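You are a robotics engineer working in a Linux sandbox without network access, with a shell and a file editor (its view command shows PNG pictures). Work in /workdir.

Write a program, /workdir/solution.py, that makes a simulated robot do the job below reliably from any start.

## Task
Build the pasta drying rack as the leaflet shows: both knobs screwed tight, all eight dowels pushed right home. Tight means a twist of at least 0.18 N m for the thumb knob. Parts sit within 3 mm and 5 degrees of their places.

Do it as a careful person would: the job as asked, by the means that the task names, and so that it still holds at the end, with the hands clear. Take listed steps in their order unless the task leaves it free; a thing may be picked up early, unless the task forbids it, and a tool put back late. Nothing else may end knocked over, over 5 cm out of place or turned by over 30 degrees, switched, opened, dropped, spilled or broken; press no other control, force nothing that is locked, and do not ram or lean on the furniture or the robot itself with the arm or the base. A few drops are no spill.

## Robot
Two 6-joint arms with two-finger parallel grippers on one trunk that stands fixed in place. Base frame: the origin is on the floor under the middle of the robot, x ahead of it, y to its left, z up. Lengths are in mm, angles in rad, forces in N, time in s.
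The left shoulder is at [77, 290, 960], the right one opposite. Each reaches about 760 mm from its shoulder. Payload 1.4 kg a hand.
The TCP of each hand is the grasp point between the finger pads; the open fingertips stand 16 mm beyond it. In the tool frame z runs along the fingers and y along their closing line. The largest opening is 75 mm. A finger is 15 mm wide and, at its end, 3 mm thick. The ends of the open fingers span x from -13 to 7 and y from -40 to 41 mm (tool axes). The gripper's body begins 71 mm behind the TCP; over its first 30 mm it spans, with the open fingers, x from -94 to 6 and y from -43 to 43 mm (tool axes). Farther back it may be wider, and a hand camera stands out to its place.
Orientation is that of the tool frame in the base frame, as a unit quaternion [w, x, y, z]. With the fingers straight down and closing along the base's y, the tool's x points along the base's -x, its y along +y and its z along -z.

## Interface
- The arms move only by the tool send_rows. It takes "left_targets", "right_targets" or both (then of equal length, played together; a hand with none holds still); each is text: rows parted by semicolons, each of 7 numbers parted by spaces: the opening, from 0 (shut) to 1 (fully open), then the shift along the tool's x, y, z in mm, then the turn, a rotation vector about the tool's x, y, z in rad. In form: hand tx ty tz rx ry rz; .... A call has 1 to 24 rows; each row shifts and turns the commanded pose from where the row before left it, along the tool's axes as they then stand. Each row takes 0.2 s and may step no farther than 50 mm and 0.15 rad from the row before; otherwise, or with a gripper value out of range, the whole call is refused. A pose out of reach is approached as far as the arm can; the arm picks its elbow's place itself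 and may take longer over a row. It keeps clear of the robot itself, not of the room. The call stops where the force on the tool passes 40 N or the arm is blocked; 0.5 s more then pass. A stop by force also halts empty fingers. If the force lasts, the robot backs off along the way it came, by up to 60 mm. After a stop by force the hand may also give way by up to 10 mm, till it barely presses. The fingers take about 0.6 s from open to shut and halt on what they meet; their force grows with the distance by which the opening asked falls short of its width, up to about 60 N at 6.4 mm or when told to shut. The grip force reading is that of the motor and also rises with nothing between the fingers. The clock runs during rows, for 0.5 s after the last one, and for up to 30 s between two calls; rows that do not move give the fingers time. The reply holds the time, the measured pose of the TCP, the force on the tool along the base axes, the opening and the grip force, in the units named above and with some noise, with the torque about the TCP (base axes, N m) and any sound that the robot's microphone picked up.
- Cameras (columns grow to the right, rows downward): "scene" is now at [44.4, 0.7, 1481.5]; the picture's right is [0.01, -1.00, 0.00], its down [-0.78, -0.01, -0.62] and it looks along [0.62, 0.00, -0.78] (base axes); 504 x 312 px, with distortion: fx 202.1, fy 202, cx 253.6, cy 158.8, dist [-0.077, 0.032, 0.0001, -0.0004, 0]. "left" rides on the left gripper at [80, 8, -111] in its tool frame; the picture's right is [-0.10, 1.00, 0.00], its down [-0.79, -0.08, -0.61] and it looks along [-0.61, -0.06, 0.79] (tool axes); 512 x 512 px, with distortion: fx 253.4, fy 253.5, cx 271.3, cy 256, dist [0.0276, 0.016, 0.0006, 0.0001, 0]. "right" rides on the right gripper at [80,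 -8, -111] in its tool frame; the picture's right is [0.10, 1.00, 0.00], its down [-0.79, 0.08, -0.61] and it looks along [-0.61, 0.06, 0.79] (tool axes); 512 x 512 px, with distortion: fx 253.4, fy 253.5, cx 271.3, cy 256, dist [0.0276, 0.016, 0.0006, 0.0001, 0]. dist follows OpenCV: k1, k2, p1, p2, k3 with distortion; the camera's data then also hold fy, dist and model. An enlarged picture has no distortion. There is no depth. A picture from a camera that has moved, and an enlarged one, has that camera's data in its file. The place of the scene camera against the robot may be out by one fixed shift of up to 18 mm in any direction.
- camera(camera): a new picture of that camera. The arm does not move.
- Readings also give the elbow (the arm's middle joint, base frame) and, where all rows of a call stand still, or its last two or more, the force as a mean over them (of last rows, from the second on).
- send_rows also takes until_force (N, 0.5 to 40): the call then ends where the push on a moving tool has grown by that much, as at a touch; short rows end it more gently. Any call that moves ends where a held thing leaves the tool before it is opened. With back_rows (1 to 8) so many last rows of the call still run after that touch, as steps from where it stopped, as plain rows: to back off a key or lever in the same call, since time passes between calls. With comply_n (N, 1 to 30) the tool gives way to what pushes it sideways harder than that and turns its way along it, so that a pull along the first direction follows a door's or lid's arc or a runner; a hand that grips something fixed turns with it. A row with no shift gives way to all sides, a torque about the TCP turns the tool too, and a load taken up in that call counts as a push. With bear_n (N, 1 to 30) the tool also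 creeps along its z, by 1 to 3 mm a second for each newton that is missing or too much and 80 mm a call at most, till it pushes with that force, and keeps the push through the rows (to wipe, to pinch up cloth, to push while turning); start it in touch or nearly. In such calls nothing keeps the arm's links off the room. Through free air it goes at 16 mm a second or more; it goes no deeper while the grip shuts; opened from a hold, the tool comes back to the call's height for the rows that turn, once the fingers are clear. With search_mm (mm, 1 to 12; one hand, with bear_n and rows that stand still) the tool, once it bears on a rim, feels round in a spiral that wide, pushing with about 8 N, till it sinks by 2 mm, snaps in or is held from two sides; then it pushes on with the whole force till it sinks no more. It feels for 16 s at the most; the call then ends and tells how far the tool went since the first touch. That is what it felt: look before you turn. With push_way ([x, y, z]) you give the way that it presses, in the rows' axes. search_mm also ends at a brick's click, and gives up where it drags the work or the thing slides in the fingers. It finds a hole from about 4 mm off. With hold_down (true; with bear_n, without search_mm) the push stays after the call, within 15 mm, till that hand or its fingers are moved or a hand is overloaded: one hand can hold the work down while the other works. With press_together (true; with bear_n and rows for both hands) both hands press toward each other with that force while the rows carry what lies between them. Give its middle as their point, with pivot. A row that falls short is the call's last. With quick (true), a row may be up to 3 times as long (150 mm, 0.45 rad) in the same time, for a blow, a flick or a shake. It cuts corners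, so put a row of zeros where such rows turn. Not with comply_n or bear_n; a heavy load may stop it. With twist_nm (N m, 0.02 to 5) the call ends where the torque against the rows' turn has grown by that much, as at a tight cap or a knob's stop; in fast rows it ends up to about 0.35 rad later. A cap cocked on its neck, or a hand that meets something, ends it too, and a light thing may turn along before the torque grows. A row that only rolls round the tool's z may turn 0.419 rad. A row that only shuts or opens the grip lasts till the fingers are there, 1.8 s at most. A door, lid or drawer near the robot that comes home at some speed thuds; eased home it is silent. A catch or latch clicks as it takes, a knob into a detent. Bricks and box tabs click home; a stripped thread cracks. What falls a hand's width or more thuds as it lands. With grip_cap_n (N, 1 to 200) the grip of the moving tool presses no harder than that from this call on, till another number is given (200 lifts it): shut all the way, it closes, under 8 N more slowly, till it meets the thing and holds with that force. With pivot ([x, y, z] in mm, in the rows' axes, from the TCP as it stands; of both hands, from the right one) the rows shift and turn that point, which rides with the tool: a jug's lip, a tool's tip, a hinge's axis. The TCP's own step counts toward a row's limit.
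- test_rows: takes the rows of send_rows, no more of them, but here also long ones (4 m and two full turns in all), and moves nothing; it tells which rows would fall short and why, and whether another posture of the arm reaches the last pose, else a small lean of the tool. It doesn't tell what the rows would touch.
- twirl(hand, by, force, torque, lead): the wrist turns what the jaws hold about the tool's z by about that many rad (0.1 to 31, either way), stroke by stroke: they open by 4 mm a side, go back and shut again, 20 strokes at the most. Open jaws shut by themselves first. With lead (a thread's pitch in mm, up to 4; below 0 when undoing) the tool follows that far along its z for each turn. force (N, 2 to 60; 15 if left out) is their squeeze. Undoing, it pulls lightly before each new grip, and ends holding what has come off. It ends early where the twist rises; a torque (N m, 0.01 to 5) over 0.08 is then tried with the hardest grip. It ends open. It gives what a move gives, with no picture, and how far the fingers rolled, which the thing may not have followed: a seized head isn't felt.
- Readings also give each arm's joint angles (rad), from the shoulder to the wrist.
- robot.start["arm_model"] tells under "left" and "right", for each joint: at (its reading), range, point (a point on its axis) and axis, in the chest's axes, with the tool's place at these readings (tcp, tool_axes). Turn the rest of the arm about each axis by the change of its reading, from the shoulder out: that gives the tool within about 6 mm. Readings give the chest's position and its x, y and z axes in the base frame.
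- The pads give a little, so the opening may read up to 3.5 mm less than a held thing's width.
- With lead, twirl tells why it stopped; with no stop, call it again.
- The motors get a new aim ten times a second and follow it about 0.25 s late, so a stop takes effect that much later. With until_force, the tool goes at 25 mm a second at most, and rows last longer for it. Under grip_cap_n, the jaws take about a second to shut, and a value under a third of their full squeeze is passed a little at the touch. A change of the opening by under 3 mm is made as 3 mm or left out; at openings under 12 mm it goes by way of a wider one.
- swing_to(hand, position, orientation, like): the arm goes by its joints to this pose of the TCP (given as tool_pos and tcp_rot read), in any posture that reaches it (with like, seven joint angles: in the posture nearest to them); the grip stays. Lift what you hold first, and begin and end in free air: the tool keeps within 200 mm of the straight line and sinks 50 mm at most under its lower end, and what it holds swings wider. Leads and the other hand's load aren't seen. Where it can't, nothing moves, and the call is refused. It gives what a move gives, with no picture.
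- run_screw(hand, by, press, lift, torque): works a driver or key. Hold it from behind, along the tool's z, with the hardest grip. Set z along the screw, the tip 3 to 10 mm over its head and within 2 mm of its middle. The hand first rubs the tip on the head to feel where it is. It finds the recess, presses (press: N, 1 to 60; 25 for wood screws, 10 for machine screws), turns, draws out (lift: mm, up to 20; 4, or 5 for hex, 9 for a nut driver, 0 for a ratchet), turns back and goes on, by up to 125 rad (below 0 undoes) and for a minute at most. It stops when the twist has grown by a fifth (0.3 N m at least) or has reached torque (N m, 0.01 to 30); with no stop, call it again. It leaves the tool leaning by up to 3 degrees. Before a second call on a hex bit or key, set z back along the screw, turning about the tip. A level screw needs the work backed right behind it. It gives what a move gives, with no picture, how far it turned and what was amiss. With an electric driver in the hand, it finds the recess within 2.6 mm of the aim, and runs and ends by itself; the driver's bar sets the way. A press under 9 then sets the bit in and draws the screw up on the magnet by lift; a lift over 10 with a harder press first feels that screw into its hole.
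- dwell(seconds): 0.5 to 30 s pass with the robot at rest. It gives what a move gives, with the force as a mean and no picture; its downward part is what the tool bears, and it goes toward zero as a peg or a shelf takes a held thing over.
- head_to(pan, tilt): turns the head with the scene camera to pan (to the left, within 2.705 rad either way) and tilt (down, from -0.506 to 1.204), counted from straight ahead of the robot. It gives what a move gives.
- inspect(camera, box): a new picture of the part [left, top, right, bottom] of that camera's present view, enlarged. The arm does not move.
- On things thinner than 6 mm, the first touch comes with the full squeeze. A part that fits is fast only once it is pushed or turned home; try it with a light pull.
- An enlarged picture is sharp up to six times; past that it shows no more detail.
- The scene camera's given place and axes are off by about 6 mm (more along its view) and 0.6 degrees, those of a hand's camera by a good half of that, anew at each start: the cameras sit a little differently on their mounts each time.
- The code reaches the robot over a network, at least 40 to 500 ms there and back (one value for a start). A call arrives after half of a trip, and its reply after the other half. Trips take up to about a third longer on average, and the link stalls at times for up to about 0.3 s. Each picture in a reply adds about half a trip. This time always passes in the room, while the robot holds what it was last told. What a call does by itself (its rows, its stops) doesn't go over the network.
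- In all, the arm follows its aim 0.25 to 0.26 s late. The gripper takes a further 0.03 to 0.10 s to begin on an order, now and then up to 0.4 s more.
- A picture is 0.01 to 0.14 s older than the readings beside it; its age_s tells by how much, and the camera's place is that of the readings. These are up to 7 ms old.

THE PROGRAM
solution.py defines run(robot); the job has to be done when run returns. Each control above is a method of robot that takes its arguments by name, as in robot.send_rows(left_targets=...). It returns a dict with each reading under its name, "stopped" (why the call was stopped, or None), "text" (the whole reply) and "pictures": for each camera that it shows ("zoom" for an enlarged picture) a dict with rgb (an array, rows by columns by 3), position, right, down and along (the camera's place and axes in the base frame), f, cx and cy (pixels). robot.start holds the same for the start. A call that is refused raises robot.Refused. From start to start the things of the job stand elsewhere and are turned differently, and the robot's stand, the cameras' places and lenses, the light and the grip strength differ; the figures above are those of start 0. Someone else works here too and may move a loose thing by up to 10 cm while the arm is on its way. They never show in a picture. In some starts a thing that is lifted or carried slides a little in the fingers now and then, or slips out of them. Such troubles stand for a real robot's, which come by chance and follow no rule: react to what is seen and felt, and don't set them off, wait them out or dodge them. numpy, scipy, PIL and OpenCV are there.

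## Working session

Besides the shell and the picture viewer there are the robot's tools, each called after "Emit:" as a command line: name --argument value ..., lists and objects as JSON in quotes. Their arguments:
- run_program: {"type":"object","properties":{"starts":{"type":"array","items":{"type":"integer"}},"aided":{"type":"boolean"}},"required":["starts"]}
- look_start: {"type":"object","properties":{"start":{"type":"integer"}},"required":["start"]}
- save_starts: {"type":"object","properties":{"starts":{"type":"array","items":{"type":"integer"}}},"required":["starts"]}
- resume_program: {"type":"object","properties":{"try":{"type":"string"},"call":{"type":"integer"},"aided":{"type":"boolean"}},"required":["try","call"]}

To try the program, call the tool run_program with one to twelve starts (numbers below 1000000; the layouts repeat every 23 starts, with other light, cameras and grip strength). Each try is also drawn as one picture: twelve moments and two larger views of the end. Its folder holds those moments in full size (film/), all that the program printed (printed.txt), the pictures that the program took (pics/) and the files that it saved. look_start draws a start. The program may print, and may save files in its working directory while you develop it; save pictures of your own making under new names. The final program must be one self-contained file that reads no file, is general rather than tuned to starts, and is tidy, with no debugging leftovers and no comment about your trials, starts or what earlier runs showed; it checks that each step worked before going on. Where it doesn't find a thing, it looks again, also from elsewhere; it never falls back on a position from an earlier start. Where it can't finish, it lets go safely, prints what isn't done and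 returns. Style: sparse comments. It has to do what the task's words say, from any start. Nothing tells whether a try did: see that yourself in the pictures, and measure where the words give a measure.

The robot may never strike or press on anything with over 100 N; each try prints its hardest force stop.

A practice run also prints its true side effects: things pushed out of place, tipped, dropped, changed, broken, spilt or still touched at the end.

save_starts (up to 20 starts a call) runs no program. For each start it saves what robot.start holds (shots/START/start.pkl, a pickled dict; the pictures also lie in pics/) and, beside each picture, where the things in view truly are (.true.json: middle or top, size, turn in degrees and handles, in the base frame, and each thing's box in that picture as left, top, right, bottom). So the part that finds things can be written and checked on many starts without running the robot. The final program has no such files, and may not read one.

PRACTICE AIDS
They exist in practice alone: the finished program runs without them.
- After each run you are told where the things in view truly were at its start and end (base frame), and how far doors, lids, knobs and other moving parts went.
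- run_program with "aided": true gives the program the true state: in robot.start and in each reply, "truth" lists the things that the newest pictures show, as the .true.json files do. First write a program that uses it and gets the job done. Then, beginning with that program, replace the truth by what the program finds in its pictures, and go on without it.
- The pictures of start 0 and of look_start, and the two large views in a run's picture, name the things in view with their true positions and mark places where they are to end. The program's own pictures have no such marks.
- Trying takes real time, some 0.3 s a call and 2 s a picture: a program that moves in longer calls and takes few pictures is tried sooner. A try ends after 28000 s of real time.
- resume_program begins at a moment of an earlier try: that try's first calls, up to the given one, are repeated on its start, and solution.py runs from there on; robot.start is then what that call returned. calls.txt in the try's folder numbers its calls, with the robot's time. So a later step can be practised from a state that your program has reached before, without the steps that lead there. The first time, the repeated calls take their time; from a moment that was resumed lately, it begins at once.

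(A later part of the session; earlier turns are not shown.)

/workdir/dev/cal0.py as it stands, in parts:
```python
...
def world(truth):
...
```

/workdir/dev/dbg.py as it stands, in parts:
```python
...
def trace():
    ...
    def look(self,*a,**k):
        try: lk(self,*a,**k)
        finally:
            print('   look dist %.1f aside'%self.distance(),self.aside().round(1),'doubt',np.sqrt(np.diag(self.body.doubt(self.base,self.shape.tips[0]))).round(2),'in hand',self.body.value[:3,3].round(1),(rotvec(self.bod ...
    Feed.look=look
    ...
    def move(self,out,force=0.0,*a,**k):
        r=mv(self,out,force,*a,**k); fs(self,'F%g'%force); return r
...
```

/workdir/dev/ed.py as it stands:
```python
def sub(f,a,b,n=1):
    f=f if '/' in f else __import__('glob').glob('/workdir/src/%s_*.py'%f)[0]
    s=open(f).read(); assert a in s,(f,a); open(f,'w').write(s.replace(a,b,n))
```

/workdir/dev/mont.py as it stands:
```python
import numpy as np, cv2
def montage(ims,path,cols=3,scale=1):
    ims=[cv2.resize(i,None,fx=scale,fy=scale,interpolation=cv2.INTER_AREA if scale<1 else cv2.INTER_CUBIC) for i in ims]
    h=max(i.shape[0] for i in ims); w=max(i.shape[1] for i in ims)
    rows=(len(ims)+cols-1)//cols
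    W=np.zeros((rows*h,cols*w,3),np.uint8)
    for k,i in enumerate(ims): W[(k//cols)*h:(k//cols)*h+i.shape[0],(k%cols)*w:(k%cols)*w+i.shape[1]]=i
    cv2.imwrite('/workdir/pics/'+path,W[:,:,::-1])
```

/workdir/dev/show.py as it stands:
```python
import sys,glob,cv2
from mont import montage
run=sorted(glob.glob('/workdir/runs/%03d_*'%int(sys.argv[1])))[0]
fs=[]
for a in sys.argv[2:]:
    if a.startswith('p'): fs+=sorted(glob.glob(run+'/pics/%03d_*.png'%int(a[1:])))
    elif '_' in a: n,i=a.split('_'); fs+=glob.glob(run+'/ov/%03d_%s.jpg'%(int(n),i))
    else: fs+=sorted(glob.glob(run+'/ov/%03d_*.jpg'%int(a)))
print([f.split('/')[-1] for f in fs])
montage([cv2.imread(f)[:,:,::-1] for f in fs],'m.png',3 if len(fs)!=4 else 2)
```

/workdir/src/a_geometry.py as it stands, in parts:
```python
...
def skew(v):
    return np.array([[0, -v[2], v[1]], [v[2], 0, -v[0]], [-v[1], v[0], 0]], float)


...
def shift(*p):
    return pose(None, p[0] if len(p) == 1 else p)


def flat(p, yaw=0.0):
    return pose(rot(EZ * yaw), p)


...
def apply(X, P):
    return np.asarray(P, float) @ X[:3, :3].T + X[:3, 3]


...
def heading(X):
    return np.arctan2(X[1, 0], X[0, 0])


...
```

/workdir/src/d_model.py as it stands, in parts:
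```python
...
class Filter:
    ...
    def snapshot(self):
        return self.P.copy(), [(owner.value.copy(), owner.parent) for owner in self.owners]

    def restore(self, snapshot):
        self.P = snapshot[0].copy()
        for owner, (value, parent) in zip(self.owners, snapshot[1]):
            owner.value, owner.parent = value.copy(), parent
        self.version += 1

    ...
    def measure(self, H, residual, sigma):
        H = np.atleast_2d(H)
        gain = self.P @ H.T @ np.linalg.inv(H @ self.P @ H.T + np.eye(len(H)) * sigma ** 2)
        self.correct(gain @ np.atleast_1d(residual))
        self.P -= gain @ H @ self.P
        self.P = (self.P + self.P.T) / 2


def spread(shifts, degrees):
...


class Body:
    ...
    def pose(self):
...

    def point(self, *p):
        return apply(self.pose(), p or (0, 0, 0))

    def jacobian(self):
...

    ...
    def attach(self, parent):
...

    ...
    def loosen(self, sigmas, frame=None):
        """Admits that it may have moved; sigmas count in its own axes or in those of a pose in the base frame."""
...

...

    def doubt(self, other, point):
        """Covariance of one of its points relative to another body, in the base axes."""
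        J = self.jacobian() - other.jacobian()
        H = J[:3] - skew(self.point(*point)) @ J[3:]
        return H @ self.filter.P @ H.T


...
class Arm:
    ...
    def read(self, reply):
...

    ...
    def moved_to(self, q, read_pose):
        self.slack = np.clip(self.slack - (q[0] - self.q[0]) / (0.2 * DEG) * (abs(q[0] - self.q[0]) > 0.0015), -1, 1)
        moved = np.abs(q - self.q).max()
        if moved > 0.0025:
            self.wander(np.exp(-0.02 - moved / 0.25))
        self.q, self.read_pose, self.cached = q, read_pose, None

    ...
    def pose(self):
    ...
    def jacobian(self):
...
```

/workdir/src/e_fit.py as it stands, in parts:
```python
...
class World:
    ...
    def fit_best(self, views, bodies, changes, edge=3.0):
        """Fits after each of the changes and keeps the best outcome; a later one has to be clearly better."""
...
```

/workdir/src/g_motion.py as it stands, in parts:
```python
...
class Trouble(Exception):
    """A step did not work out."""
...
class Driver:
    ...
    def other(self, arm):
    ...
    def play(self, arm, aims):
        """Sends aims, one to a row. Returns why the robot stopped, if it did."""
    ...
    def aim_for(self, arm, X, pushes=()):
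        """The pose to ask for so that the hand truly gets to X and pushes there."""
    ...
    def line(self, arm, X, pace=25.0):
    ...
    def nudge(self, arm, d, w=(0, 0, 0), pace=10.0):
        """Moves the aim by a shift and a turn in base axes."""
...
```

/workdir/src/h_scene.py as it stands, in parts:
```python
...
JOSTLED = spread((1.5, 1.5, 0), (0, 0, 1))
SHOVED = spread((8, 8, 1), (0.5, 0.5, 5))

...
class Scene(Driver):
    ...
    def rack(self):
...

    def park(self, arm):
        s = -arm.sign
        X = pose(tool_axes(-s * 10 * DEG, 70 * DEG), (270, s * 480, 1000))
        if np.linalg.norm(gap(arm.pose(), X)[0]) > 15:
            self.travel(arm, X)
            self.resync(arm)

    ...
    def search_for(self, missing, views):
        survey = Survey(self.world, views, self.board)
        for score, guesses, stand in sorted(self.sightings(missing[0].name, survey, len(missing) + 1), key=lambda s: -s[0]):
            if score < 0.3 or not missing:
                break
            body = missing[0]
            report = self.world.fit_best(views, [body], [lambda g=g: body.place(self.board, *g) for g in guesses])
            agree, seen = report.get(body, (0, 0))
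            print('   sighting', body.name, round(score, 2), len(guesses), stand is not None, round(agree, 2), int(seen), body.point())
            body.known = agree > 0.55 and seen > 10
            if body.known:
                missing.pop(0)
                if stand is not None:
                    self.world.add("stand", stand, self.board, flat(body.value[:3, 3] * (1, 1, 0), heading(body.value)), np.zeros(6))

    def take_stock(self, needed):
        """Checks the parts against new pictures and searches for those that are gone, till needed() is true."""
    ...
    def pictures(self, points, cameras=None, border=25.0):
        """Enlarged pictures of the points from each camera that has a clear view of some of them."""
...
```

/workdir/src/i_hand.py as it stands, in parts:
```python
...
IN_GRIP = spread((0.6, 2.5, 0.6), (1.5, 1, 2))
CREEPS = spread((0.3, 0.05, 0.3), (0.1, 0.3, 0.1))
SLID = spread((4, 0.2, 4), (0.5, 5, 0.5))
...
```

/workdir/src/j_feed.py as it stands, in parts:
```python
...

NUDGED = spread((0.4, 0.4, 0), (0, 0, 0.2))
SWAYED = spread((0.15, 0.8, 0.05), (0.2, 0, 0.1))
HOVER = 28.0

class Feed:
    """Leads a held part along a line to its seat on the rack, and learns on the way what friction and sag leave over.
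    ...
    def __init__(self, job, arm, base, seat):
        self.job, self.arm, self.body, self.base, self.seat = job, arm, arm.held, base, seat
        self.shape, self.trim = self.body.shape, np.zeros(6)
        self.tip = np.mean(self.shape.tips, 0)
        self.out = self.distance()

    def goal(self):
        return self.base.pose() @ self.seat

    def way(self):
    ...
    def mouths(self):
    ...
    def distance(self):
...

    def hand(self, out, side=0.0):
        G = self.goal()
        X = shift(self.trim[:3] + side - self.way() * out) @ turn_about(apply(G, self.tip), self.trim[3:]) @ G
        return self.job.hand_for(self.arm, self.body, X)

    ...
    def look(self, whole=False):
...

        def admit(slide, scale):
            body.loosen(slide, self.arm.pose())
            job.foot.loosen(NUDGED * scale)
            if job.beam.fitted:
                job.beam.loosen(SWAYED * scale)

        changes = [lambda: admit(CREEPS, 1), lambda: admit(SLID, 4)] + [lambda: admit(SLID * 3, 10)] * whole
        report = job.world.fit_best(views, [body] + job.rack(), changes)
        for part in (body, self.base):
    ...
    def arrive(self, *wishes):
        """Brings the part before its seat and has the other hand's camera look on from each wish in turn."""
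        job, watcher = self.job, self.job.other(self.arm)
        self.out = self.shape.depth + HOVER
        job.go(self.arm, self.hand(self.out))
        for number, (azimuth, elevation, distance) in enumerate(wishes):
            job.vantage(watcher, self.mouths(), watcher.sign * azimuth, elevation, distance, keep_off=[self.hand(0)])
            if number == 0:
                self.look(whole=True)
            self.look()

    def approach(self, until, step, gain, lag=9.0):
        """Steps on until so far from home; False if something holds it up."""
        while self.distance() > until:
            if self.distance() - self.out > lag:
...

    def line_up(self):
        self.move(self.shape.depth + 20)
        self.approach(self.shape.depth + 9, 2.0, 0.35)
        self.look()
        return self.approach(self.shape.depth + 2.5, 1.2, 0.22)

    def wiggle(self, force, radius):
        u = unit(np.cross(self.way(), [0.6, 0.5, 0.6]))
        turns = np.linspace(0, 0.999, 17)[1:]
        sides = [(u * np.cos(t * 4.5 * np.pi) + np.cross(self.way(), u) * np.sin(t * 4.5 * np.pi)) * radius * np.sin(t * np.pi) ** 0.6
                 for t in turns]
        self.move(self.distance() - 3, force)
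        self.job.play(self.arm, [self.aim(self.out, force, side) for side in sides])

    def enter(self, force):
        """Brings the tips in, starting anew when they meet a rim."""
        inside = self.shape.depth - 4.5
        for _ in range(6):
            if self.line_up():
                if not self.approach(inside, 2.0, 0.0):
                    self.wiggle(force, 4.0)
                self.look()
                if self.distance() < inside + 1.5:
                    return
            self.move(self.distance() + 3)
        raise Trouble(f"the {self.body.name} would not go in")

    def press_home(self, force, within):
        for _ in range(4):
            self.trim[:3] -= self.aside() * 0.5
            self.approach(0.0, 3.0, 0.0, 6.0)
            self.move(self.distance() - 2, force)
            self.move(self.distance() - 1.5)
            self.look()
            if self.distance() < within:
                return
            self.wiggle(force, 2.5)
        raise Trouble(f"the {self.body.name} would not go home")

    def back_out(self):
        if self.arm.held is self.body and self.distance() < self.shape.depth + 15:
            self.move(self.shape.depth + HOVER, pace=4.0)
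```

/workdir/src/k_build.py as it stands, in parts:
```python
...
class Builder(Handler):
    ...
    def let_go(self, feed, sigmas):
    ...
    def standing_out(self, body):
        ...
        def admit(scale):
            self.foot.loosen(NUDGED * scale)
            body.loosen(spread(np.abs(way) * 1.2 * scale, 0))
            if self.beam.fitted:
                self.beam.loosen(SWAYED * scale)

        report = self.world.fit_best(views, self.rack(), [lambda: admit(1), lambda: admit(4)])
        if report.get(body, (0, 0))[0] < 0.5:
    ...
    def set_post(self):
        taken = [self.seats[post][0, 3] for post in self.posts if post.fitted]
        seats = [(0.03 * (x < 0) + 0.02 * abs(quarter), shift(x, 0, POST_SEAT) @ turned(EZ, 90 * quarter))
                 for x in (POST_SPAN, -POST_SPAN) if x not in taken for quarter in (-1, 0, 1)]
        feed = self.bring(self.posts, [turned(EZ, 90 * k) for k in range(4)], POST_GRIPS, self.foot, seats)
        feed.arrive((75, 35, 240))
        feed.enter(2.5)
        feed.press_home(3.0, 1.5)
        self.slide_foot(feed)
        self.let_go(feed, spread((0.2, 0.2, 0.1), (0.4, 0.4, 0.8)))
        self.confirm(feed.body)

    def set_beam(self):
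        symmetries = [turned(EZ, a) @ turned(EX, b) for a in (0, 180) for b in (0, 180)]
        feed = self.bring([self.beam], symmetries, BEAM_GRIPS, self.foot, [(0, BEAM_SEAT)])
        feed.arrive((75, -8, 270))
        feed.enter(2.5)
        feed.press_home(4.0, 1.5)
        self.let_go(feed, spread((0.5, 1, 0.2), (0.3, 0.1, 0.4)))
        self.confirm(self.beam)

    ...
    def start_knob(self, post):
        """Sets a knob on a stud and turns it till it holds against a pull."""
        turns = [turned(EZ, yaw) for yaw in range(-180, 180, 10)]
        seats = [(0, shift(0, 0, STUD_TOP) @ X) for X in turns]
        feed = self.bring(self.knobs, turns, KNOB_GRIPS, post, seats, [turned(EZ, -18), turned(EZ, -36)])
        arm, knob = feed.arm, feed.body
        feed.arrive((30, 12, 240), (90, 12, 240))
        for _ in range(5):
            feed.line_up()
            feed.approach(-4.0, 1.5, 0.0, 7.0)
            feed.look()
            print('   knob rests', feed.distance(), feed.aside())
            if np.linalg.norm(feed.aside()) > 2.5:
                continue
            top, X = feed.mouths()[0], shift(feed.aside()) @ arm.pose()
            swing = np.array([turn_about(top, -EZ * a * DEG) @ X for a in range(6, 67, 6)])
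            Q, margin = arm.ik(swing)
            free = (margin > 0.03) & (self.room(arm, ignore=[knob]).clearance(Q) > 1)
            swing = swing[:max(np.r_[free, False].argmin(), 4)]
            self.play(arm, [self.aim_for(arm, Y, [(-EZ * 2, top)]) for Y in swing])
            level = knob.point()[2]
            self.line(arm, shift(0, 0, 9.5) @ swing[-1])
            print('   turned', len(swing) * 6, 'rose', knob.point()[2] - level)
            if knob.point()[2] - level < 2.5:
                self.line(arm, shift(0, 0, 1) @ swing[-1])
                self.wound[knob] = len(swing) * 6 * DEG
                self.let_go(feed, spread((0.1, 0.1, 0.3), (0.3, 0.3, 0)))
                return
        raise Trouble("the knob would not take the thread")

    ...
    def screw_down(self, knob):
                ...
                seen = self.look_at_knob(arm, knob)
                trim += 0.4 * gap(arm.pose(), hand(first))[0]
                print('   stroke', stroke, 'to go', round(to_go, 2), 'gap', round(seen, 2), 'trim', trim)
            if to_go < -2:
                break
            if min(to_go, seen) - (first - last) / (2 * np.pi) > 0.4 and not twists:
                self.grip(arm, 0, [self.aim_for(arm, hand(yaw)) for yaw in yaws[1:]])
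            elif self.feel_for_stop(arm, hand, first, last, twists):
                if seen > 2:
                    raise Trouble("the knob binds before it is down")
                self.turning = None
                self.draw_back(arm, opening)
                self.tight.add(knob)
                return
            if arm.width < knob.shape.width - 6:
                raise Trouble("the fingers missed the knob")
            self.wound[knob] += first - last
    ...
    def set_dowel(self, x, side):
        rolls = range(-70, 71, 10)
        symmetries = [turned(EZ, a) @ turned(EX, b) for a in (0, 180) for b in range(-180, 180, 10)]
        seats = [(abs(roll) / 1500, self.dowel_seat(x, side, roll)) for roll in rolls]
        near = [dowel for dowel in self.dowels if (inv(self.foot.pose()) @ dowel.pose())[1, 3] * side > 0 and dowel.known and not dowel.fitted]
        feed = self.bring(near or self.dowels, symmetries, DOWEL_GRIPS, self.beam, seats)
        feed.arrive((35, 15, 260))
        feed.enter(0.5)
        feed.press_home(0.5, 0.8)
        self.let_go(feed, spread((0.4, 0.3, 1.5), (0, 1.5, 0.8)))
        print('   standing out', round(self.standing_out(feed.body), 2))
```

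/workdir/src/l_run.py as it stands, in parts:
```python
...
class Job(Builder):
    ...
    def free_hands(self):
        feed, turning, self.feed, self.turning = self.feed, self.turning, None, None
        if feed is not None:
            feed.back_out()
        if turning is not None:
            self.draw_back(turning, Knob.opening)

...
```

View /workdir/runs/037_start7/film.png

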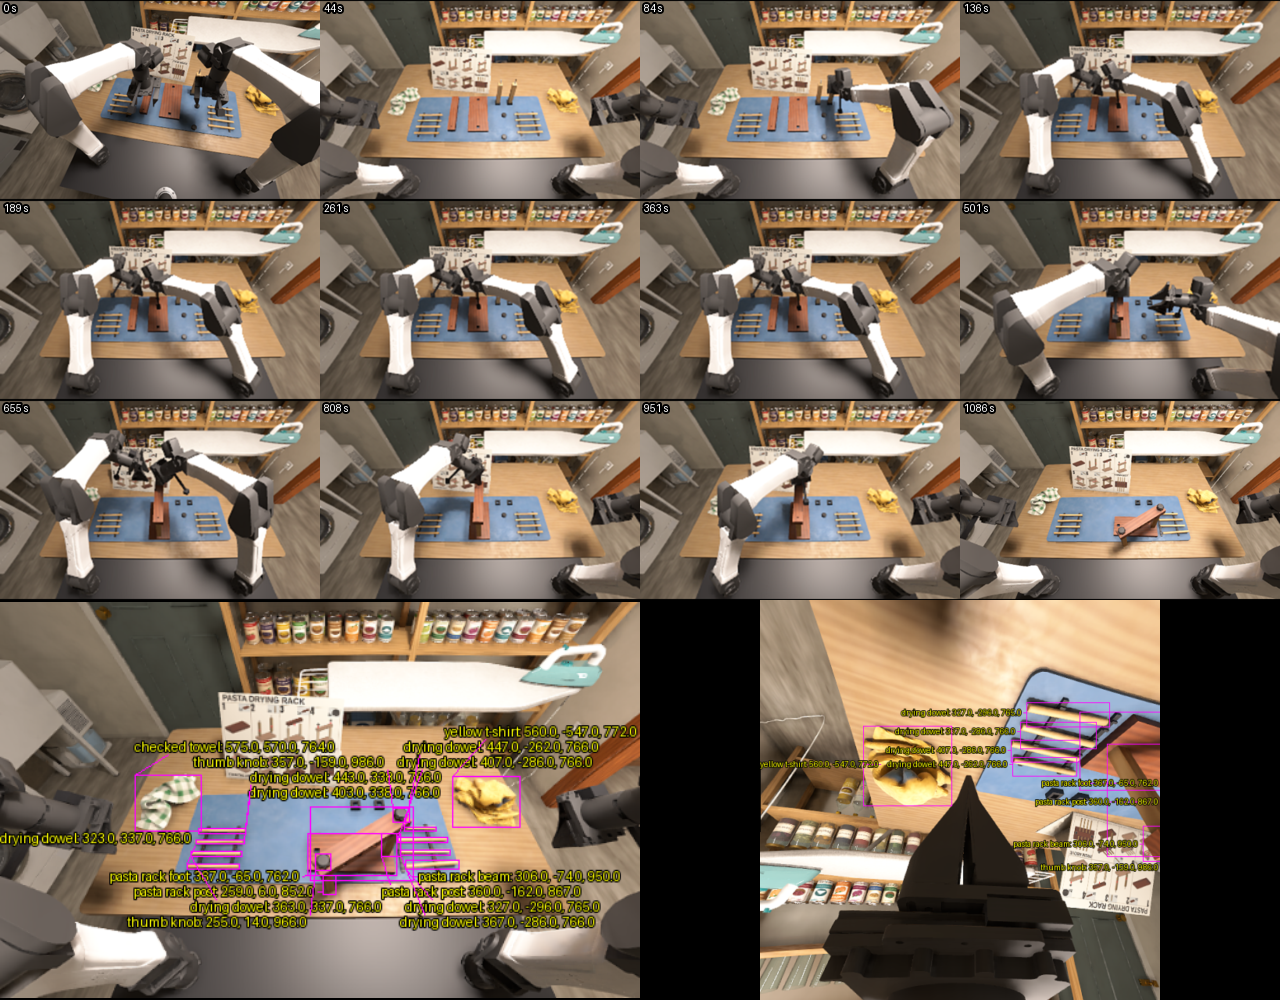

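```bash
cd /workdir; grep -n "\[5[3-9]\]\|\[6.\]\|\[7.\]\|\[9.\]\|\[10.\]" runs/037_start7/log.txt | grep -v fit | cut -c1-170 | head -48; grep -v "^  \[.*F0 out\|^  fit\|sighting" runs/037_start7/log.txt | sed -n '/STEP recover/,$p' | cut -c1-170 | head -120
```

```text
96:  [56] F0 out 38.0 dist 44.0 aside [-0.7  1.5 -0. ] ang [-0.4 -0.   0.4] trim [0. 0. 0.] [0. 0. 0.] F [ 1.9  1.3 -0.6] w 23.5
97:  [57] F0 out 36.0 dist 39.4 aside [-0.1  0.  -0. ] ang [ 0.   0.1 -0.2] trim [-0.2  0.5 -0. ] [-0.1 -0.   0.1] F [ 0.4 -0.1  1.1] w 23.5
98:  [58] F0 out 34.0 dist 37.5 aside [-0.2 -0.2 -0. ] ang [-0.1  0.2 -0.1] trim [-0.3  0.5 -0. ] [-0.1  0.   0.1] F [1.9 2.8 0.2] w 23.5
99:  [59] F0 out 32.0 dist 33.8 aside [1.5 0.8 0. ] ang [-0.  -0.1  0.2] trim [-0.3  0.5 -0. ] [-0.2  0.1  0. ] F [-3.4 -4.6 -0.4] w 23.5
100:  [60] F0 out 30.0 dist 31.9 aside [1.9 1.  0. ] ang [ 0.  -0.3  0.1] trim [0.2 0.8 0. ] [-0.2  0.1  0.1] F [-0.9 -0.7 -0.7] w 23.5
101:  [61] F0 out 28.0 dist 30.6 aside [ 1.1 -0.1  0. ] ang [ 0.1 -0.2  0.1] trim [0.8 1.1 0. ] [-0.2 -0.   0.1] F [ 0.6  0.4 -0.3] w 23.5
102:  [62] F0 out 26.0 dist 27.9 aside [ 1.1 -0.5  0. ] ang [ 0.1 -0.3  0.1] trim [1.2 1.1 0. ] [-0.1 -0.1  0.1] F [-2.6 -2.6 -1.5] w 23.5
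103:  [63] F0 out 24.0 dist 27.7 aside [-2.3 -1.8 -0. ] ang [-0.1  0.3 -0.1] trim [1.6 0.9 0. ] [-0.1 -0.2  0.2] F [-0.1  0.   0.6] w 23.5
104:  [64] F0 out 22.0 dist 25.0 aside [-1.3 -0.8 -0. ] ang [ 0.   0.2 -0.1] trim [0.8 0.3 0. ] [-0.2 -0.1  0.1] F [1.1 0.7 0.1] w 23.5
108:  [68] F0 out 20.8 dist 22.2 aside [-0.7 -0.6 -0. ] ang [-0.   0.1  0.1] trim [ 0.6 -0.   0. ] [-0.2 -0.1  0.2] F [ 1.   0.3 -0.2] w 23.5
109:  [69] F0 out 19.6 dist 19.7 aside [-0.  -0.2 -0. ] ang [-0.   0.   0.1] trim [ 0.4 -0.2  0. ] [-0.2 -0.1  0.2] F [-2.2 -3.  -1.2] w 23.5
110:  [70] F0 out 17.6 dist 20.0 aside [-0.3 -1.  -0. ] ang [-0.1  0.1 -0.1] trim [ 0.4 -0.2  0. ] [-0.2 -0.1  0.2] F [-1.3 -0.8 -0.7] w 23.5
111:  [71] F0 out 15.6 dist 20.1 aside [-1.4 -2.  -0. ] ang [-0.3  0.2 -0.1] trim [ 0.4 -0.2  0. ] [-0.2 -0.1  0.2] F [0.2 0.  0.4] w 23.5
112:  [72] F0 out 13.6 dist 17.9 aside [-1.  -1.1 -0. ] ang [-0.2  0.2 -0. ] trim [ 0.4 -0.2  0. ] [-0.2 -0.1  0.2] F [ 0.3 -0.4 -0.3] w 23.5
113:  [73] F0 out 11.6 dist 16.9 aside [-2.1 -0.5 -0. ] ang [-0.3  0.4  0.1] trim [ 0.4 -0.2  0. ] [-0.2 -0.1  0.2] F [-4.2 -4.   2.3] w 23.5
114:  [74] F0 out 9.6 dist 16.8 aside [-3.  -2.4 -0. ] ang [-0.5  0.7 -0. ] trim [ 0.4 -0.2  0. ] [-0.2 -0.1  0.2] F [ 0.  -1.2  1.3] w 23.5
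115:  [75] F0 out 7.6 dist 16.8 aside [-3.3 -2.9 -0. ] ang [-0.5  0.7  0.1] trim [ 0.4 -0.2  0. ] [-0.2 -0.1  0.2] F [0.7 1.7 1.9] w 23.5
116:  [76] F2.5 out 13.8 dist 16.7 aside [-3.  -2.7 -0. ] ang [-0.4  0.6 -0.1] trim [ 0.4 -0.2  0. ] [-0.2 -0.1  0.2] F [-1.5 -1.5  1. ] w 23.5
129:  [90] F0 out 28.8 dist 24.5 aside [ 0.7 -0.7  0. ] ang [-0.1 -0.  -0.1] trim [2.2 0.3 0. ] [ 0.4 -0.5 -0.1] F [-5.1 -3.9 -1.1] w 23.5
130:  [91] F0 out 27.6 dist 23.6 aside [ 0.3 -0.5  0. ] ang [-0.2  0.1  0. ] trim [2.3 0.1 0. ] [ 0.4 -0.5 -0.1] F [2.4 2.4 0. ] w 23.5
131:  [92] F0 out 26.4 dist 22.9 aside [ 0.2 -0.4  0. ] ang [-0.3  0.1  0.1] trim [ 2.4 -0.   0. ] [ 0.3 -0.5 -0.1] F [ 1.6  2.1 -0.7] w 23.5
132:  [93] F0 out 25.2 dist 21.9 aside [-0.4  0.2 -0. ] ang [-0.2  0.2 -0.1] trim [ 2.5 -0.1  0. ] [ 0.2 -0.5 -0. ] F [-6.1 -4.9 -1.8] w 23.5
133:  [94] F0 out 24.0 dist 22.3 aside [-0.5  0.1 -0. ] ang [-0.2  0.3 -0.1] trim [ 2.4 -0.   0. ] [ 0.2 -0.4 -0.1] F [-2.4 -1.4 -1. ] w 23.5
134:  [95] F0 out 22.8 dist 22.2 aside [-0.5 -0.  -0. ] ang [-0.2  0.3 -0.1] trim [ 2.3 -0.   0. ] [ 0.2 -0.4 -0.1] F [-1.4 -1.3 -0.6] w 23.5
135:  [96] F0 out 21.6 dist 22.2 aside [-0.6  0.1 -0. ] ang [-0.2  0.2 -0.1] trim [ 2.1 -0.   0. ] [ 0.1 -0.3 -0.1] F [-1.3 -0.2 -0.2] w 23.5
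136:  [97] F0 out 20.4 dist 21.9 aside [-1.   0.8 -0. ] ang [-0.1  0.3  0.2] trim [ 2. -0.  0.] [ 0.1 -0.3 -0.1] F [-3.  -3.2 -1.9] w 23.5
137:  [98] F0 out 19.2 dist 21.2 aside [-1.   0.5 -0. ] ang [-0.2  0.3  0.1] trim [1.8 0.1 0. ] [ 0.1 -0.2 -0.1] F [-1.8 -3.  -1. ] w 23.5
138:  [99] F0 out 18.0 dist 19.9 aside [-0.9  0.5 -0. ] ang [-0.   0.3  0.1] trim [1.6 0.3 0. ] [ 0.1 -0.2 -0.1] F [-8.8 -6.8 -1.4] w 23.5
139:  [100] F0 out 16.0 dist 20.5 aside [-2.6 -0.7 -0. ] ang [-0.2  0.5  0.1] trim [1.6 0.3 0. ] [ 0.1 -0.2 -0.1] F [ 0.   0.9 -0.4] w 23.5
140:  [101] F0 out 14.0 dist 17.8 aside [-2.   0.2 -0. ] ang [-0.1  0.4  0.1] trim [1.6 0.3 0. ] [ 0.1 -0.2 -0.1] F [-0.9 -0.5  0.2] w 23.5
141:  [102] F0 out 12.0 dist 16.5 aside [-1.7 -0.7 -0. ] ang [-0.1  0.4  0. ] trim [1.6 0.3 0. ] [ 0.1 -0.2 -0.1] F [-5.2 -5.4  0. ] w 23.5
142:  [103] F0 out 10.0 dist 16.8 aside [-3.  -1.3 -0. ] ang [-0.3  0.6  0. ] trim [1.6 0.3 0. ] [ 0.1 -0.2 -0.1] F [0.5 0.3 1. ] w 23.5
143:  [104] F0 out 8.0 dist 16.6 aside [-4.4 -2.7 -0. ] ang [-0.5  0.9  0. ] trim [1.6 0.3 0. ] [ 0.1 -0.2 -0.1] F [1.6 0.9 1.1] w 23.5
144:  [105] F0 out 6.0 dist 16.6 aside [-5.  -2.8 -0. ] ang [-0.5  1.  -0. ] trim [1.6 0.3 0. ] [ 0.1 -0.2 -0.1] F [2.5 1.  0.7] w 23.5
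145:  [106] F2.5 out 13.6 dist 16.4 aside [-5.3 -3.  -0. ] ang [-0.5  0.9 -0.1] trim [1.6 0.3 0. ] [ 0.1 -0.2 -0.1] F [-5.7 -5.3  0.5] w 23.5
STEP recover [] call 227 t 298 real 165
STEP set_post [] call 235 t 311 real 174
   plan right post [ 188.23 -495.34  882.81] 0 0 1 0.21
   look dist 48.9 aside [-2.1  1.2 -0. ] doubt [0.39 1.   0.42] in hand [117.4  -0.2  82.1] [   0.5 -124.5   -0.4]
   look dist 48.9 aside [-2.1  0.8 -0. ] doubt [0.28 0.78 0.32] in hand [117.5  -0.   81.9] [   0.5 -124.5   -0.3]
   look dist 27.0 aside [ 0.8 -0.1  0. ] doubt [0.25 0.74 0.36] in hand [117.7  -0.   81.9] [   0.5 -124.5   -0.3]
   look dist 13.8 aside [-0.4  1.3 -0. ] doubt [0.26 0.76 0.38] in hand [117.6  -0.   81.7] [   0.5 -124.4   -0.3]
  [268] F3 out 11.8 dist 9.3 aside [ 0.1  1.4 -0. ] ang [0.1 0.3 0.5] trim [-0.5 -1.2 -0. ] [-0.3 -0.  -0.1] F [4.5 4.2 0.8] w 23.5
   look dist 8.3 aside [-0.2  1.5 -0. ] doubt [0.25 0.72 0.37] in hand [117.7  -0.   81.7] [   0.5 -124.4   -0.3]
  [273] F3 out 5.3 dist -0.1 aside [ 1.1 -0.   0. ] ang [-0.2 -0.2  0.4] trim [-0.5 -1.2 -0. ] [-0.3 -0.  -0.1] F [-2.6 -1.9  0.3] w 23.5
  [275] F3 out -2.5 dist -0.7 aside [-0.   0.4 -0. ] ang [ 0.1 -0.   0.3] trim [-1.  -1.1 -0. ] [-0.3 -0.  -0.1] F [6.6 5.7 4.5] w 23.5
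   look dist -0.2 aside [-0.4  0.5 -0. ] doubt [0.25 0.72 0.39] in hand [117.6   0.1  81.8] [   0.4 -124.4   -0.2]
   look dist 4.4 aside [ 0.3 -0.6  0. ] doubt [1.02 0.42 0.64] in hand [117.2  -0.   82.4] [   0.4 -124.6   -0.2]
   standing out post 0.29
STEP set_post [] call 294 t 388 real 227
   plan right post [552.59 -99.49 754.25] 0 0 2 0.09
   look dist 44.1 aside [-5.2  3.3  0. ] doubt [0.21 0.37 0.33] in hand [116.9  -0.9  82.3] [   0.2 -124.7   -0.7]
   look dist 43.7 aside [-5.3  3.1  0. ] doubt [0.11 0.26 0.19] in hand [116.8  -0.8  82.5] [   0.5 -125.1   -0.9]
   look dist 26.5 aside [ 1.3  0.3 -0. ] doubt [0.09 0.24 0.18] in hand [116.9  -0.8  82.4] [   0.6 -125.2   -0.9]
   look dist 11.9 aside [0.2 0.2 0. ] doubt [0.09 0.23 0.17] in hand [117.   -0.9  82. ] [   0.6 -125.1   -1. ]
  [338] F3 out -2.3 dist -0.3 aside [-0.8 -0.3  0. ] ang [ 0.3 -0.   0.3] trim [-0.1 -0.2 -0. ] [-0.3  0.   0.1] F [2.  2.  3.3] w 23.5
   look dist 0.2 aside [-0.2 -0.4 -0. ] doubt [0.09 0.23 0.16] in hand [117.3  -0.9  81.5] [   0.6 -124.9   -1. ]
   standing out post -0.0
STEP set_beam [] call 348 t 450 real 268
   plan left beam [462.14 188.11 770.16] 0 0 0 0.16
   look dist 62.3 aside [-1.7  1.2  0. ] doubt [0.26 0.46 0.26] in hand [ 0.  -0.   8.6] [   0.2 -142.2   -0.1]
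   look dist 62.3 aside [-1.8  1.4  0. ] doubt [0.2  0.3  0.15] in hand [-0.   0.1  8.6] [   0.  -142.3   -0.2]
   look dist 44.3 aside [-0.5 -0.6  0. ] doubt [0.18 0.29 0.13] in hand [0.  0.1 8.6] [  -0.  -142.3   -0.2]
   look dist 30.4 aside [-0.6  0.2  0. ] doubt [0.18 0.28 0.12] in hand [-0.   0.1  8.6] [  -0.  -142.2   -0.2]
  [412] F4 out -1.6 dist 0.1 aside [-0.4  0.8  0. ] ang [-0.2  0.3 -0.1] trim [-0.1 -0.7 -0. ] [ 0.1  0.3 -0.1] F [-2.5  4.4  0.3] w 43.9
   look dist 1.2 aside [-0.8  1.1  0. ] doubt [0.17 0.26 0.11] in hand [-0.   0.1  8.6] [  -0.  -142.1   -0.2]
   standing out beam 0.37
STEP set_knob [] call 425 t 537 real 336
   plan right knob [ 303.4  -115.34  753.89] 25 1 23 0.16
   look dist 29.8 aside [-3.1  0.4  0. ] doubt [0.57 0.61 0.27] in hand [ 7.2 -0.  18.8] [  -0.3 -133.6   -0.3]
   look dist 29.8 aside [-3.4 -0.1  0. ] doubt [0.48 0.47 0.26] in hand [ 7.2 -0.  18.8] [  -0.3 -133.6   -0.3]
   look dist 29.9 aside [-3.7 -0.5  0. ] doubt [0.47 0.56 0.25] in hand [ 7.2 -0.  18.8] [  -0.3 -133.6   -0.3]
   look dist 8.6 aside [ 0.5  0.2 -0. ] doubt [0.42 0.53 0.24] in hand [ 7.2 -0.  18.9] [  -0.2 -133.7   -0.2]
   look dist 0.2 aside [-0.2  0.   0. ] doubt [0.39 0.52 0.24] in hand [ 7.2 -0.  18.7] [  -0.2 -133.5   -0.2]
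   knob rests 0.17466666086997376 [-0.2  0.   0. ]
   turned 48 rose 3.8331557281516098
   look dist 5.8 aside [ 1.5  1.5 -0. ] doubt [0.58 0.8  0.29] in hand [ 7.6  0.  18.4] [  -0.2 -135.5   -0.1]
   look dist 0.2 aside [ 0.3 -1.5  0. ] doubt [0.56 0.9  0.3 ] in hand [ 8.2  0.2 17.6] [  -0.1 -132.4    0.2]
   knob rests 0.24228335075521681 [ 0.33 -1.48  0.  ]
   turned 48 rose 5.19509067745787
   look dist 6.2 aside [-0.1 -0.2  0. ] doubt [0.6  0.84 0.32] in hand [ 7.   0.2 19.4] [  -0.1 -134.1    0.2]
   look dist 0.3 aside [ 0.3  0.3 -0. ] doubt [0.57 0.8  0.32] in hand [ 8.5  0.3 17.3] [   0.  -130.5    0.4]
   knob rests 0.28092529724868187 [ 0.28  0.27 -0.  ]
   turned 48 rose 3.1729762758675406
   look dist 1.0 aside [ 1.1  1.2 -0. ] doubt [0.62 0.83 0.32] in hand [ 7.7  0.2 18.4] [   0.  -132.4    0.4]
   look dist 0.3 aside [-1.  -0.8  0. ] doubt [0.68 0.9  0.33] in hand [ 8.3  0.2 17.6] [   0.2 -129.     0.5]
   knob rests 0.33235285164330813 [-1.   -0.83  0.  ]
   turned 42 rose 2.4301732846709
   swing left 45.0 14.999999999999998 -78.0
   stroke 0 to go 5.38 gap 6.36 trim [-0.25  0.46 -0.27]
   stroke 2 to go 4.87 gap 5.85 trim [-0.87 -0.76 -0.66]
   stroke 4 to go 4.35 gap 5.31 trim [-1.35 -1.24 -1.1 ]
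   stroke 6 to go 3.83 gap 4.81 trim [-1.17 -2.24 -1.08]
   stroke 8 to go 3.32 gap 4.28 trim [-0.94 -2.66 -1.22]
   stroke 10 to go 2.8 gap 3.78 trim [-1.45 -2.82 -1.59]
   stroke 12 to go 2.28 gap 3.26 trim [-1.31 -2.99 -1.52]
   stroke 14 to go 1.77 gap 2.76 trim [-1.03 -3.07 -1.64]
   stroke 16 to go 1.25 gap 2.25 trim [-1.37 -3.38 -1.68]
   stroke 17 to go 0.99 gap 1.98 trim [-1.22 -3.06 -1.91]
   stroke 18 to go 0.73 gap 1.76 trim [-1.59 -2.92 -1.96]
   stroke 19 to go 0.48 gap 1.49 trim [-1.21 -2.86 -1.59]
      yaw 11 twist 0.12 free 0.12 0.1
      yaw 3 twist 0.10 free 0.12 0.14
      yaw -5 twist 0.12 free 0.12 0.14
      yaw -13 twist 0.12 free 0.12 0.12
      yaw -21 twist 0.12 free 0.12 0.13
      yaw -28 twist 0.13 free 0.12 0.13
      yaw -36 twist 0.11 free 0.12 0.08
      yaw -44 twist 0.11 free 0.12 0.07
      yaw -52 twist 0.13 free 0.12 0.12
      yaw -60 twist 0.16 free 0.12 0.11
      yaw -68 twist 0.14 free 0.12 0.09
      yaw -76 twist 0.09 free 0.12 0.12
      yaw -78 twist 0.14 free 0.12 0.08
   stroke 20 to go 0.22 gap 1.27 trim [-1.5  -2.68 -2.11]
      yaw 11 twist 0.14 free 0.12 0.07
      yaw 3 twist 0.03 free 0.12 -0.01
      yaw -5 twist 0.12 free 0.12 0.08
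      yaw -13 twist 0.11 free 0.12 0.11
      yaw -21 twist 0.09 free 0.12 0.07
      yaw -28 twist 0.08 free 0.12 0.11
      yaw -36 twist 0.12 free 0.12 0.1
      yaw -44 twist 0.10 free 0.12 0.1
      yaw -52 twist 0.16 free 0.12 0.14
      yaw -60 twist 0.20 free 0.12 0.14
      yaw -64 twist 0.18 free 0.12 0.15
      yaw -72 twist 0.21 free 0.12 0.22
      yaw -76 twist 0.25 free 0.12 0.2
      yaw -78 twist 0.28 free 0.12 0.3
   stroke 21 to go -0.04 gap 1.06 trim [-1.69 -2.44 -2.54]
      yaw 11 twist 0.33 free 0.12 0.24
      yaw 8 twist 0.36 free 0.12 0.3
      yaw 4 twist 0.44 free 0.12 0.38
      yaw 1 twist 0.51 free 0.13 0.48
STEP set_knob [] call 664 t 962 real 661
   plan right knob [ 447.05 -129.66  753.34] 15 0 15 0.16
   look dist 29.2 aside [-5.4 -0.1  0. ] doubt [0.4  0.47 0.25] in hand [ 6.8 -0.  16.7] [  -0.2 -139.9   -0.5]
   look dist 29.1 aside [-5.1 -0.   0. ] doubt [0.34 0.42 0.25] in hand [ 6.9 -0.  16.6] [  -0.2 -139.8   -0.5]
   look dist 29.2 aside [-4.6  0.1  0. ] doubt [0.35 0.47 0.23] in hand [ 6.9 -0.  16.6] [  -0.2 -139.9   -0.4]
   look dist 8.2 aside [ 0.3  0.6 -0. ] doubt [0.33 0.48 0.22] in hand [ 7.  -0.  16.5] [  -0.2 -140.    -0.4]
   look dist 0.0 aside [-0.2 -1.7  0. ] doubt [0.33 0.49 0.22] in hand [ 7.  -0.  16.3] [  -0.3 -139.6   -0.5]
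   knob rests 0.008016736946796638 [-0.18 -1.65  0.  ]
   turned 66 rose 2.979237397845054
   look dist 4.7 aside [ 2.5  3.8 -0. ] doubt [0.78 1.87 0.27] in hand [ 7.1 -0.  16.4] [  -0.2 -139.5   -0.4]
   at look:70 < look:111 < line_up:95 < start_knob:148 < set_knob:260 call 720
TROUBLE the post is not where it should be
STEP recover [] call 720 t 1038 real 721
  [724] STOPPED stopped in row 14 (right hand): the held thing left the tool; the commanded pose is now the measured one
   at mind_grips:146 < play:135 < travel:213 < park:29 < park_both:38 call 724
TROUBLE the knob slipped out of the fingers
STEP recover [] call 724 t 1052 real 731
STEP set_knob [] call 736 t 1073 real 748
   at bring:36 < start_knob:144 < set_knob:260 < step:82 call 736
TROUBLE no knob lies where a hand can bring it to its place
STEP recover [] call 736 t 1073 real 748
```

```bash
cd /workdir/dev; python3 show.py 37 75 77
```

```text
['075_0.jpg', '075_1.jpg', '075_2.jpg', '077_0.jpg', '077_1.jpg', '077_2.jpg']
```

View /workdir/pics/m.png

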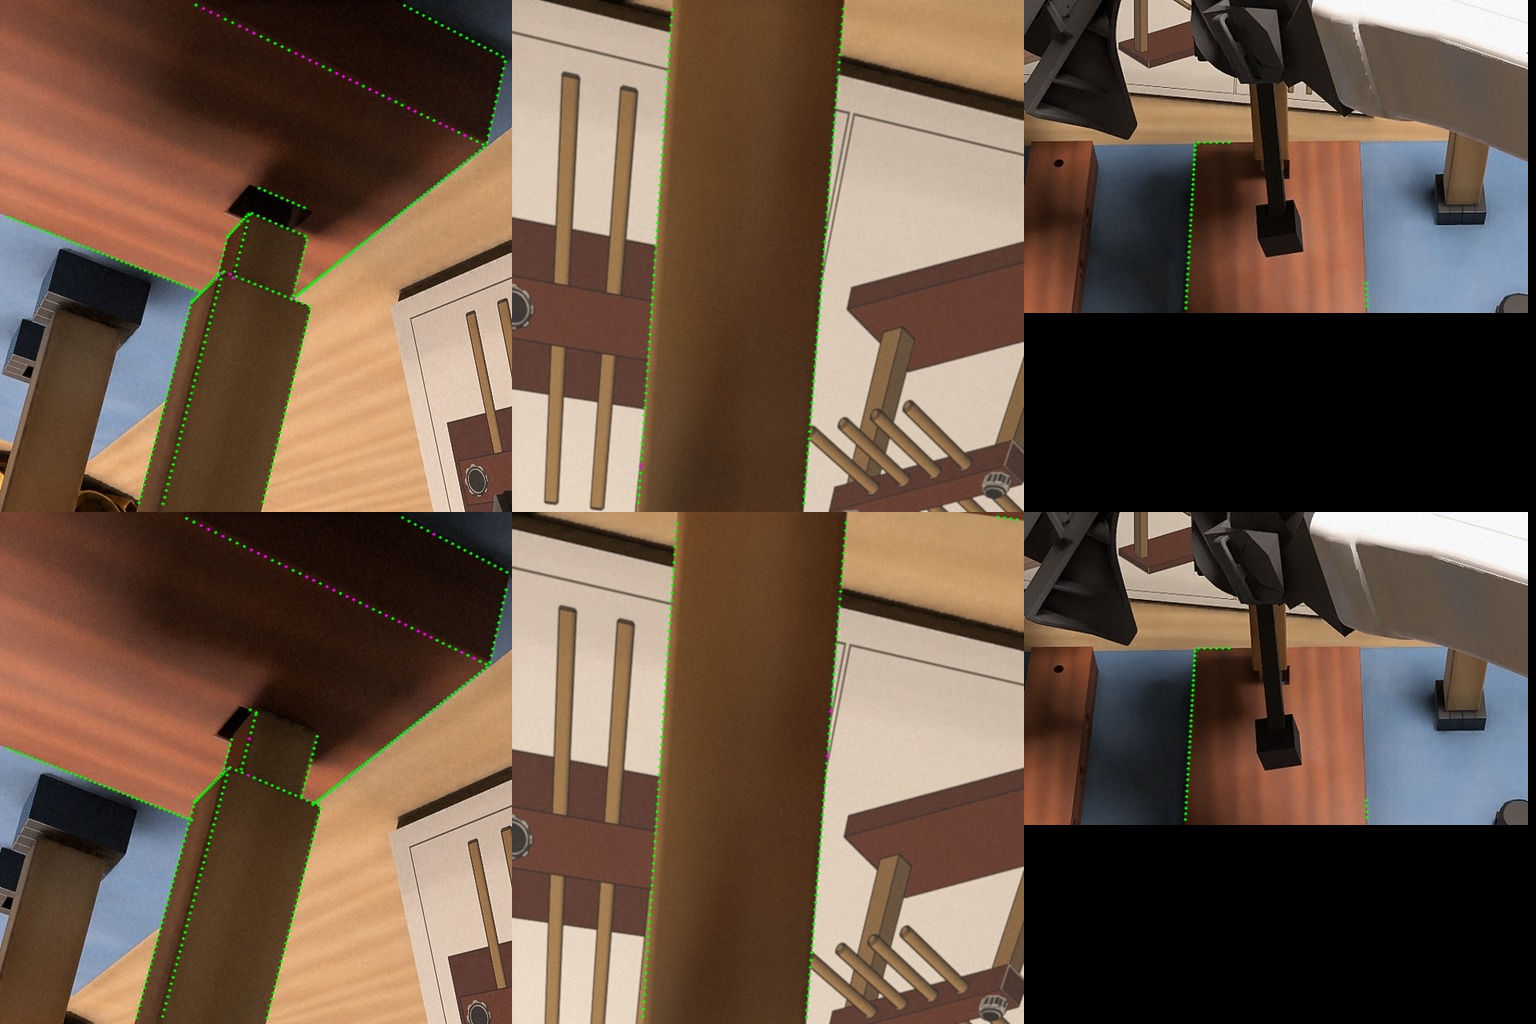

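```bash
cd /workdir/dev; cat > /tmp/e.py <<'E'
from ed import sub
sub('d','''    def doubt(self, other, point):
        """Covariance of one of its points relative to another body, in the base axes."""
        J = self.jacobian() - other.jacobian()
        H = J[:3] - skew(self.point(*point)) @ J[3:]
        return H @ self.filter.P @ H.T
''','''    def rows_against(self, other, point):
        """How one of its points moves relative to another body with the filter's errors, in the base axes."""
        J = self.jacobian() - other.jacobian()
        return J[:3] - skew(self.point(*point)) @ J[3:]
''')
sub('d','np.exp(-0.02 - moved / 0.25)','np.exp(-0.008 - moved / 0.25)')
sub('i','''CREEPS = spread((0.3, 0.05, 0.3), (0.1, 0.3, 0.1))''','''CREEPS = spread((0.2, 0.03, 0.2), (0.04, 0.2, 0.04))''')
sub('h','''            body = missing[0]
''','''            body = missing[0]
            if stand is not None:
                stand = self.world.add("stand", stand, body, shift(0, 0, -guesses[0][0][2, 3]), np.zeros(6))
''')
sub('h','''                if stand is not None:
                    self.world.add("stand", stand, self.board, flat(body.value[:3, 3] * (1, 1, 0), heading(body.value)), np.zeros(6))
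''','''            if stand is not None:
                stand.attach(self.board)
                stand.known = body.known
''')
sub('j','''NUDGED = spread((0.4, 0.4, 0), (0, 0, 0.2))''','''NUDGED = spread((0.15, 0.15, 0), (0, 0, 0.08))''')
sub('j','''        self.shape, self.trim = self.body.shape, np.zeros(6)''','''        self.shape, self.trim, self.probe = self.body.shape, np.zeros(6), np.zeros(3)''')
sub('j','''        return self.base.pose() @ self.seat''','''        return shift(self.probe) @ self.base.pose() @ self.seat''')
sub('j','''    def hand(self, out, side=0.0):''','''    def doubt(self):
        """How far the tip may be off across the way."""
        H = skew(self.way()) @ self.body.rows_against(self.base, self.tip)
        return np.sqrt(np.linalg.eigvalsh(H @ self.body.filter.P @ H.T).max())

    def hand(self, out, side=0.0):''')
sub('j','''        def admit(slide, scale):
            body.loosen(slide, self.arm.pose())
            job.foot.loosen(NUDGED * scale)
            if job.beam.fitted:
                job.beam.loosen(SWAYED * scale)

        changes = [lambda: admit(CREEPS, 1), lambda: admit(SLID, 4)] + [lambda: admit(SLID * 3, 10)] * whole
''','''        def admit(slide, scale):
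            body.loosen(slide, self.arm.pose())
            job.unsettle_rack(scale)

        changes = [lambda: admit(CREEPS, 1), lambda: admit(SLID, 10)] + [lambda: admit(SLID * 3, 40)] * whole
''')
sub('j','''SWAYED = spread((0.15, 0.8, 0.05), (0.2, 0, 0.1))
''','')
sub('j','''NUDGED = spread((0.15, 0.15, 0), (0, 0, 0.08))
''','')
sub('h','''SHOVED = ''','''NUDGED = spread((0.15, 0.15, 0), (0, 0, 0.08))
SWAYED = spread((0.15, 0.6, 0.05), (0.15, 0.02, 0.1))
SHOVED = ''')
sub('h','''    def park(self, arm):''','''    def unsettle_rack(self, scale):
        self.foot.loosen(NUDGED * scale)
        if self.beam.fitted:
            self.beam.loosen(SWAYED * np.sqrt(scale))

    def park(self, arm):''')
sub('j','''            self.look()

    def approach''','''            self.look()
            if self.doubt() < 0.3:
                break

    def approach''')
s=open('/workdir/src/j_feed.py').read()
a=s.index('    def line_up(self):'); b=s.index('    def wiggle(')
s=s[:a]+'''    def line_up(self, anew=False):
        self.move(self.shape.depth + (15 if anew else 20))
        self.approach(self.shape.depth + 9, 2.0, 0.35)
        if not anew:
            self.look()
        return self.approach(self.shape.depth + 2.5, 1.2, 0.22)

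'''+s[b:]
a=s.index('    def enter(self'); b=s.index('    def press_home(')
s=s[:a]+'''    def enter(self):
        """Brings the tips in. A touch on the rim tells their depth, which sharpens the pictures for the next try."""
        inside = self.shape.depth - 4.5
        for attempt in range(12):
            if self.line_up(attempt > 0) and not self.approach(inside, 2.0, 0.0, 8.0):
                self.move(self.distance() - 1.5)
            self.probe = np.zeros(3)
            self.look()
            if self.distance() < inside + 1.5:
                return
            if abs(self.distance() - self.shape.depth) < 2.5:
                rows = self.way() @ self.body.rows_against(self.base, self.tip)
                self.body.filter.measure(rows, self.distance() - self.shape.depth + 0.2, 0.25)
            if attempt >= 2:
                self.probe = np.cross(self.way(), self.job.world.rng.standard_normal(3)) * 0.9
            self.move(self.distance() + 4)
        raise Trouble(f"the {self.body.name} would not go in")

'''+s[b:]
a=s.index('    def back_out(')
s=s[:a]+'''    def back_out(self):
        """Draws the part clear of the rack; False if it sticks there."""
        while self.distance() < self.shape.depth + 15:
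            self.move(max(self.out, self.distance()) + 4)
            if self.out - self.distance() > 12:
                self.move(self.distance())
                return False
        return True

    def holds_fast(self):
        """Lifts the part a little and sees whether the rack comes along."""
        job, X, level = self.job, self.arm.aim, self.distance()
        for _ in range(6):
            if self.distance() < level + 2:
                job.nudge(self.arm, -self.way() * 2.5)
        views = job.pictures([self.mouths()[0] + EZ * 25, self.mouths()[0] - EZ * 45], None, 30)
        before = job.world.filter.snapshot()
        self.base.loosen(spread((0.3, 0.3, 3), 0.3))
        job.beam.loosen(spread((0.3, 0.3, 2), (0.3, 1, 0.2)))
        job.world.fit(views, [self.body, job.beam])
        risen = apply(inv(job.beam.pose()), self.body.point())[2] - BEAM[2] / 2 - (STUD_TOP - POST_TOP - BEAM[2])
        job.world.filter.restore(before)
        print('   pull: hand rose', round(self.distance() - level, 2), 'from', round(level, 2), 'risen', round(risen, 2), 'aim', gap(X, self.arm.aim)[0])
        if risen > 1.5:
            return False
        job.play(self.arm, [X])
        return True
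'''
open('/workdir/src/j_feed.py','w').write(s)
sub('j','''        self.base.loosen(spread((0.3, 0.3, 3), 0.3))
''','')
sub('k','''            self.foot.loosen(NUDGED * scale)
            body.loosen(spread(np.abs(way) * 1.2 * scale, 0))
            if self.beam.fitted:
                self.beam.loosen(SWAYED * scale)

        report = self.world.fit_best(views, self.rack(), [lambda: admit(1), lambda: admit(4)])''','''            body.loosen(spread(np.abs(way) * 1.2 * np.sqrt(scale), 0))
            self.unsettle_rack(scale)

        report = self.world.fit_best(views, self.rack(), [lambda: admit(1), lambda: admit(12)])''')
sub('k','''            self.foot.loosen(NUDGED * scale)

        if self.world.fit_best(views, self.rack(), [lambda: admit(1), lambda: admit(8)])''','''            self.foot.loosen(NUDGED * scale)

        if self.world.fit_best(views, self.rack(), [lambda: admit(2), lambda: admit(20)])''')
sub('k','''        feed.arrive((75, 35, 240))
        feed.enter(2.5)''','''        feed.arrive((80, 18, 240), (50, 42, 240))
        feed.enter()''')
sub('k','''        feed.arrive((75, -8, 270))
        feed.enter(2.5)''','''        feed.arrive((75, -8, 270), (35, -5, 270))
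        feed.enter()''')
sub('k','''        feed.enter(0.5)''','''        feed.enter()''')
sub('k','''            self.play(arm, [self.aim_for(arm, Y, [(-EZ * 2, top)]) for Y in swing])
            level = knob.point()[2]
            self.line(arm, shift(0, 0, 9.5) @ swing[-1])
            print('   turned', len(swing) * 6, 'rose', knob.point()[2] - level)
            if knob.point()[2] - level < 2.5:
                self.line(arm, shift(0, 0, 1) @ swing[-1])
''','''            self.play(arm, [self.aim_for(arm, Y, [(-EZ * 2, top)]) for Y in swing] + [self.aim_for(arm, swing[-1])])
            print('   turned', len(swing) * 6)
            if feed.holds_fast():
''')
sub('k','if seen > 2:','if seen > 2.5:')
sub('l','''        if feed is not None:
            feed.back_out()
''','''        if feed is not None and feed.arm.held is feed.body and not feed.back_out():
            self.let_go(feed, spread(1, 1))
''')
f='/workdir/dev/dbg.py'
sub(f,"""'doubt',np.sqrt(np.diag(self.body.doubt(self.base,self.shape.tips[0]))).round(2)""","""'doubt %.2f'%self.doubt()""")
sub('/workdir/dev/mock.py',"""    def twist(s,arm):""","""    Feed.holds_fast=lambda s:True
    def twist(s,arm):""")
E
python3 - < /tmp/e.py && python3 mock.py 7
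```

```text
== 7 foot [420.  28. 762.] 0 calls 581 rows 2487 8s
   turned 48
   swing left 45.0 18.0 -78.0
   turned 66
   swing right 40.0 99.0 3.0
```

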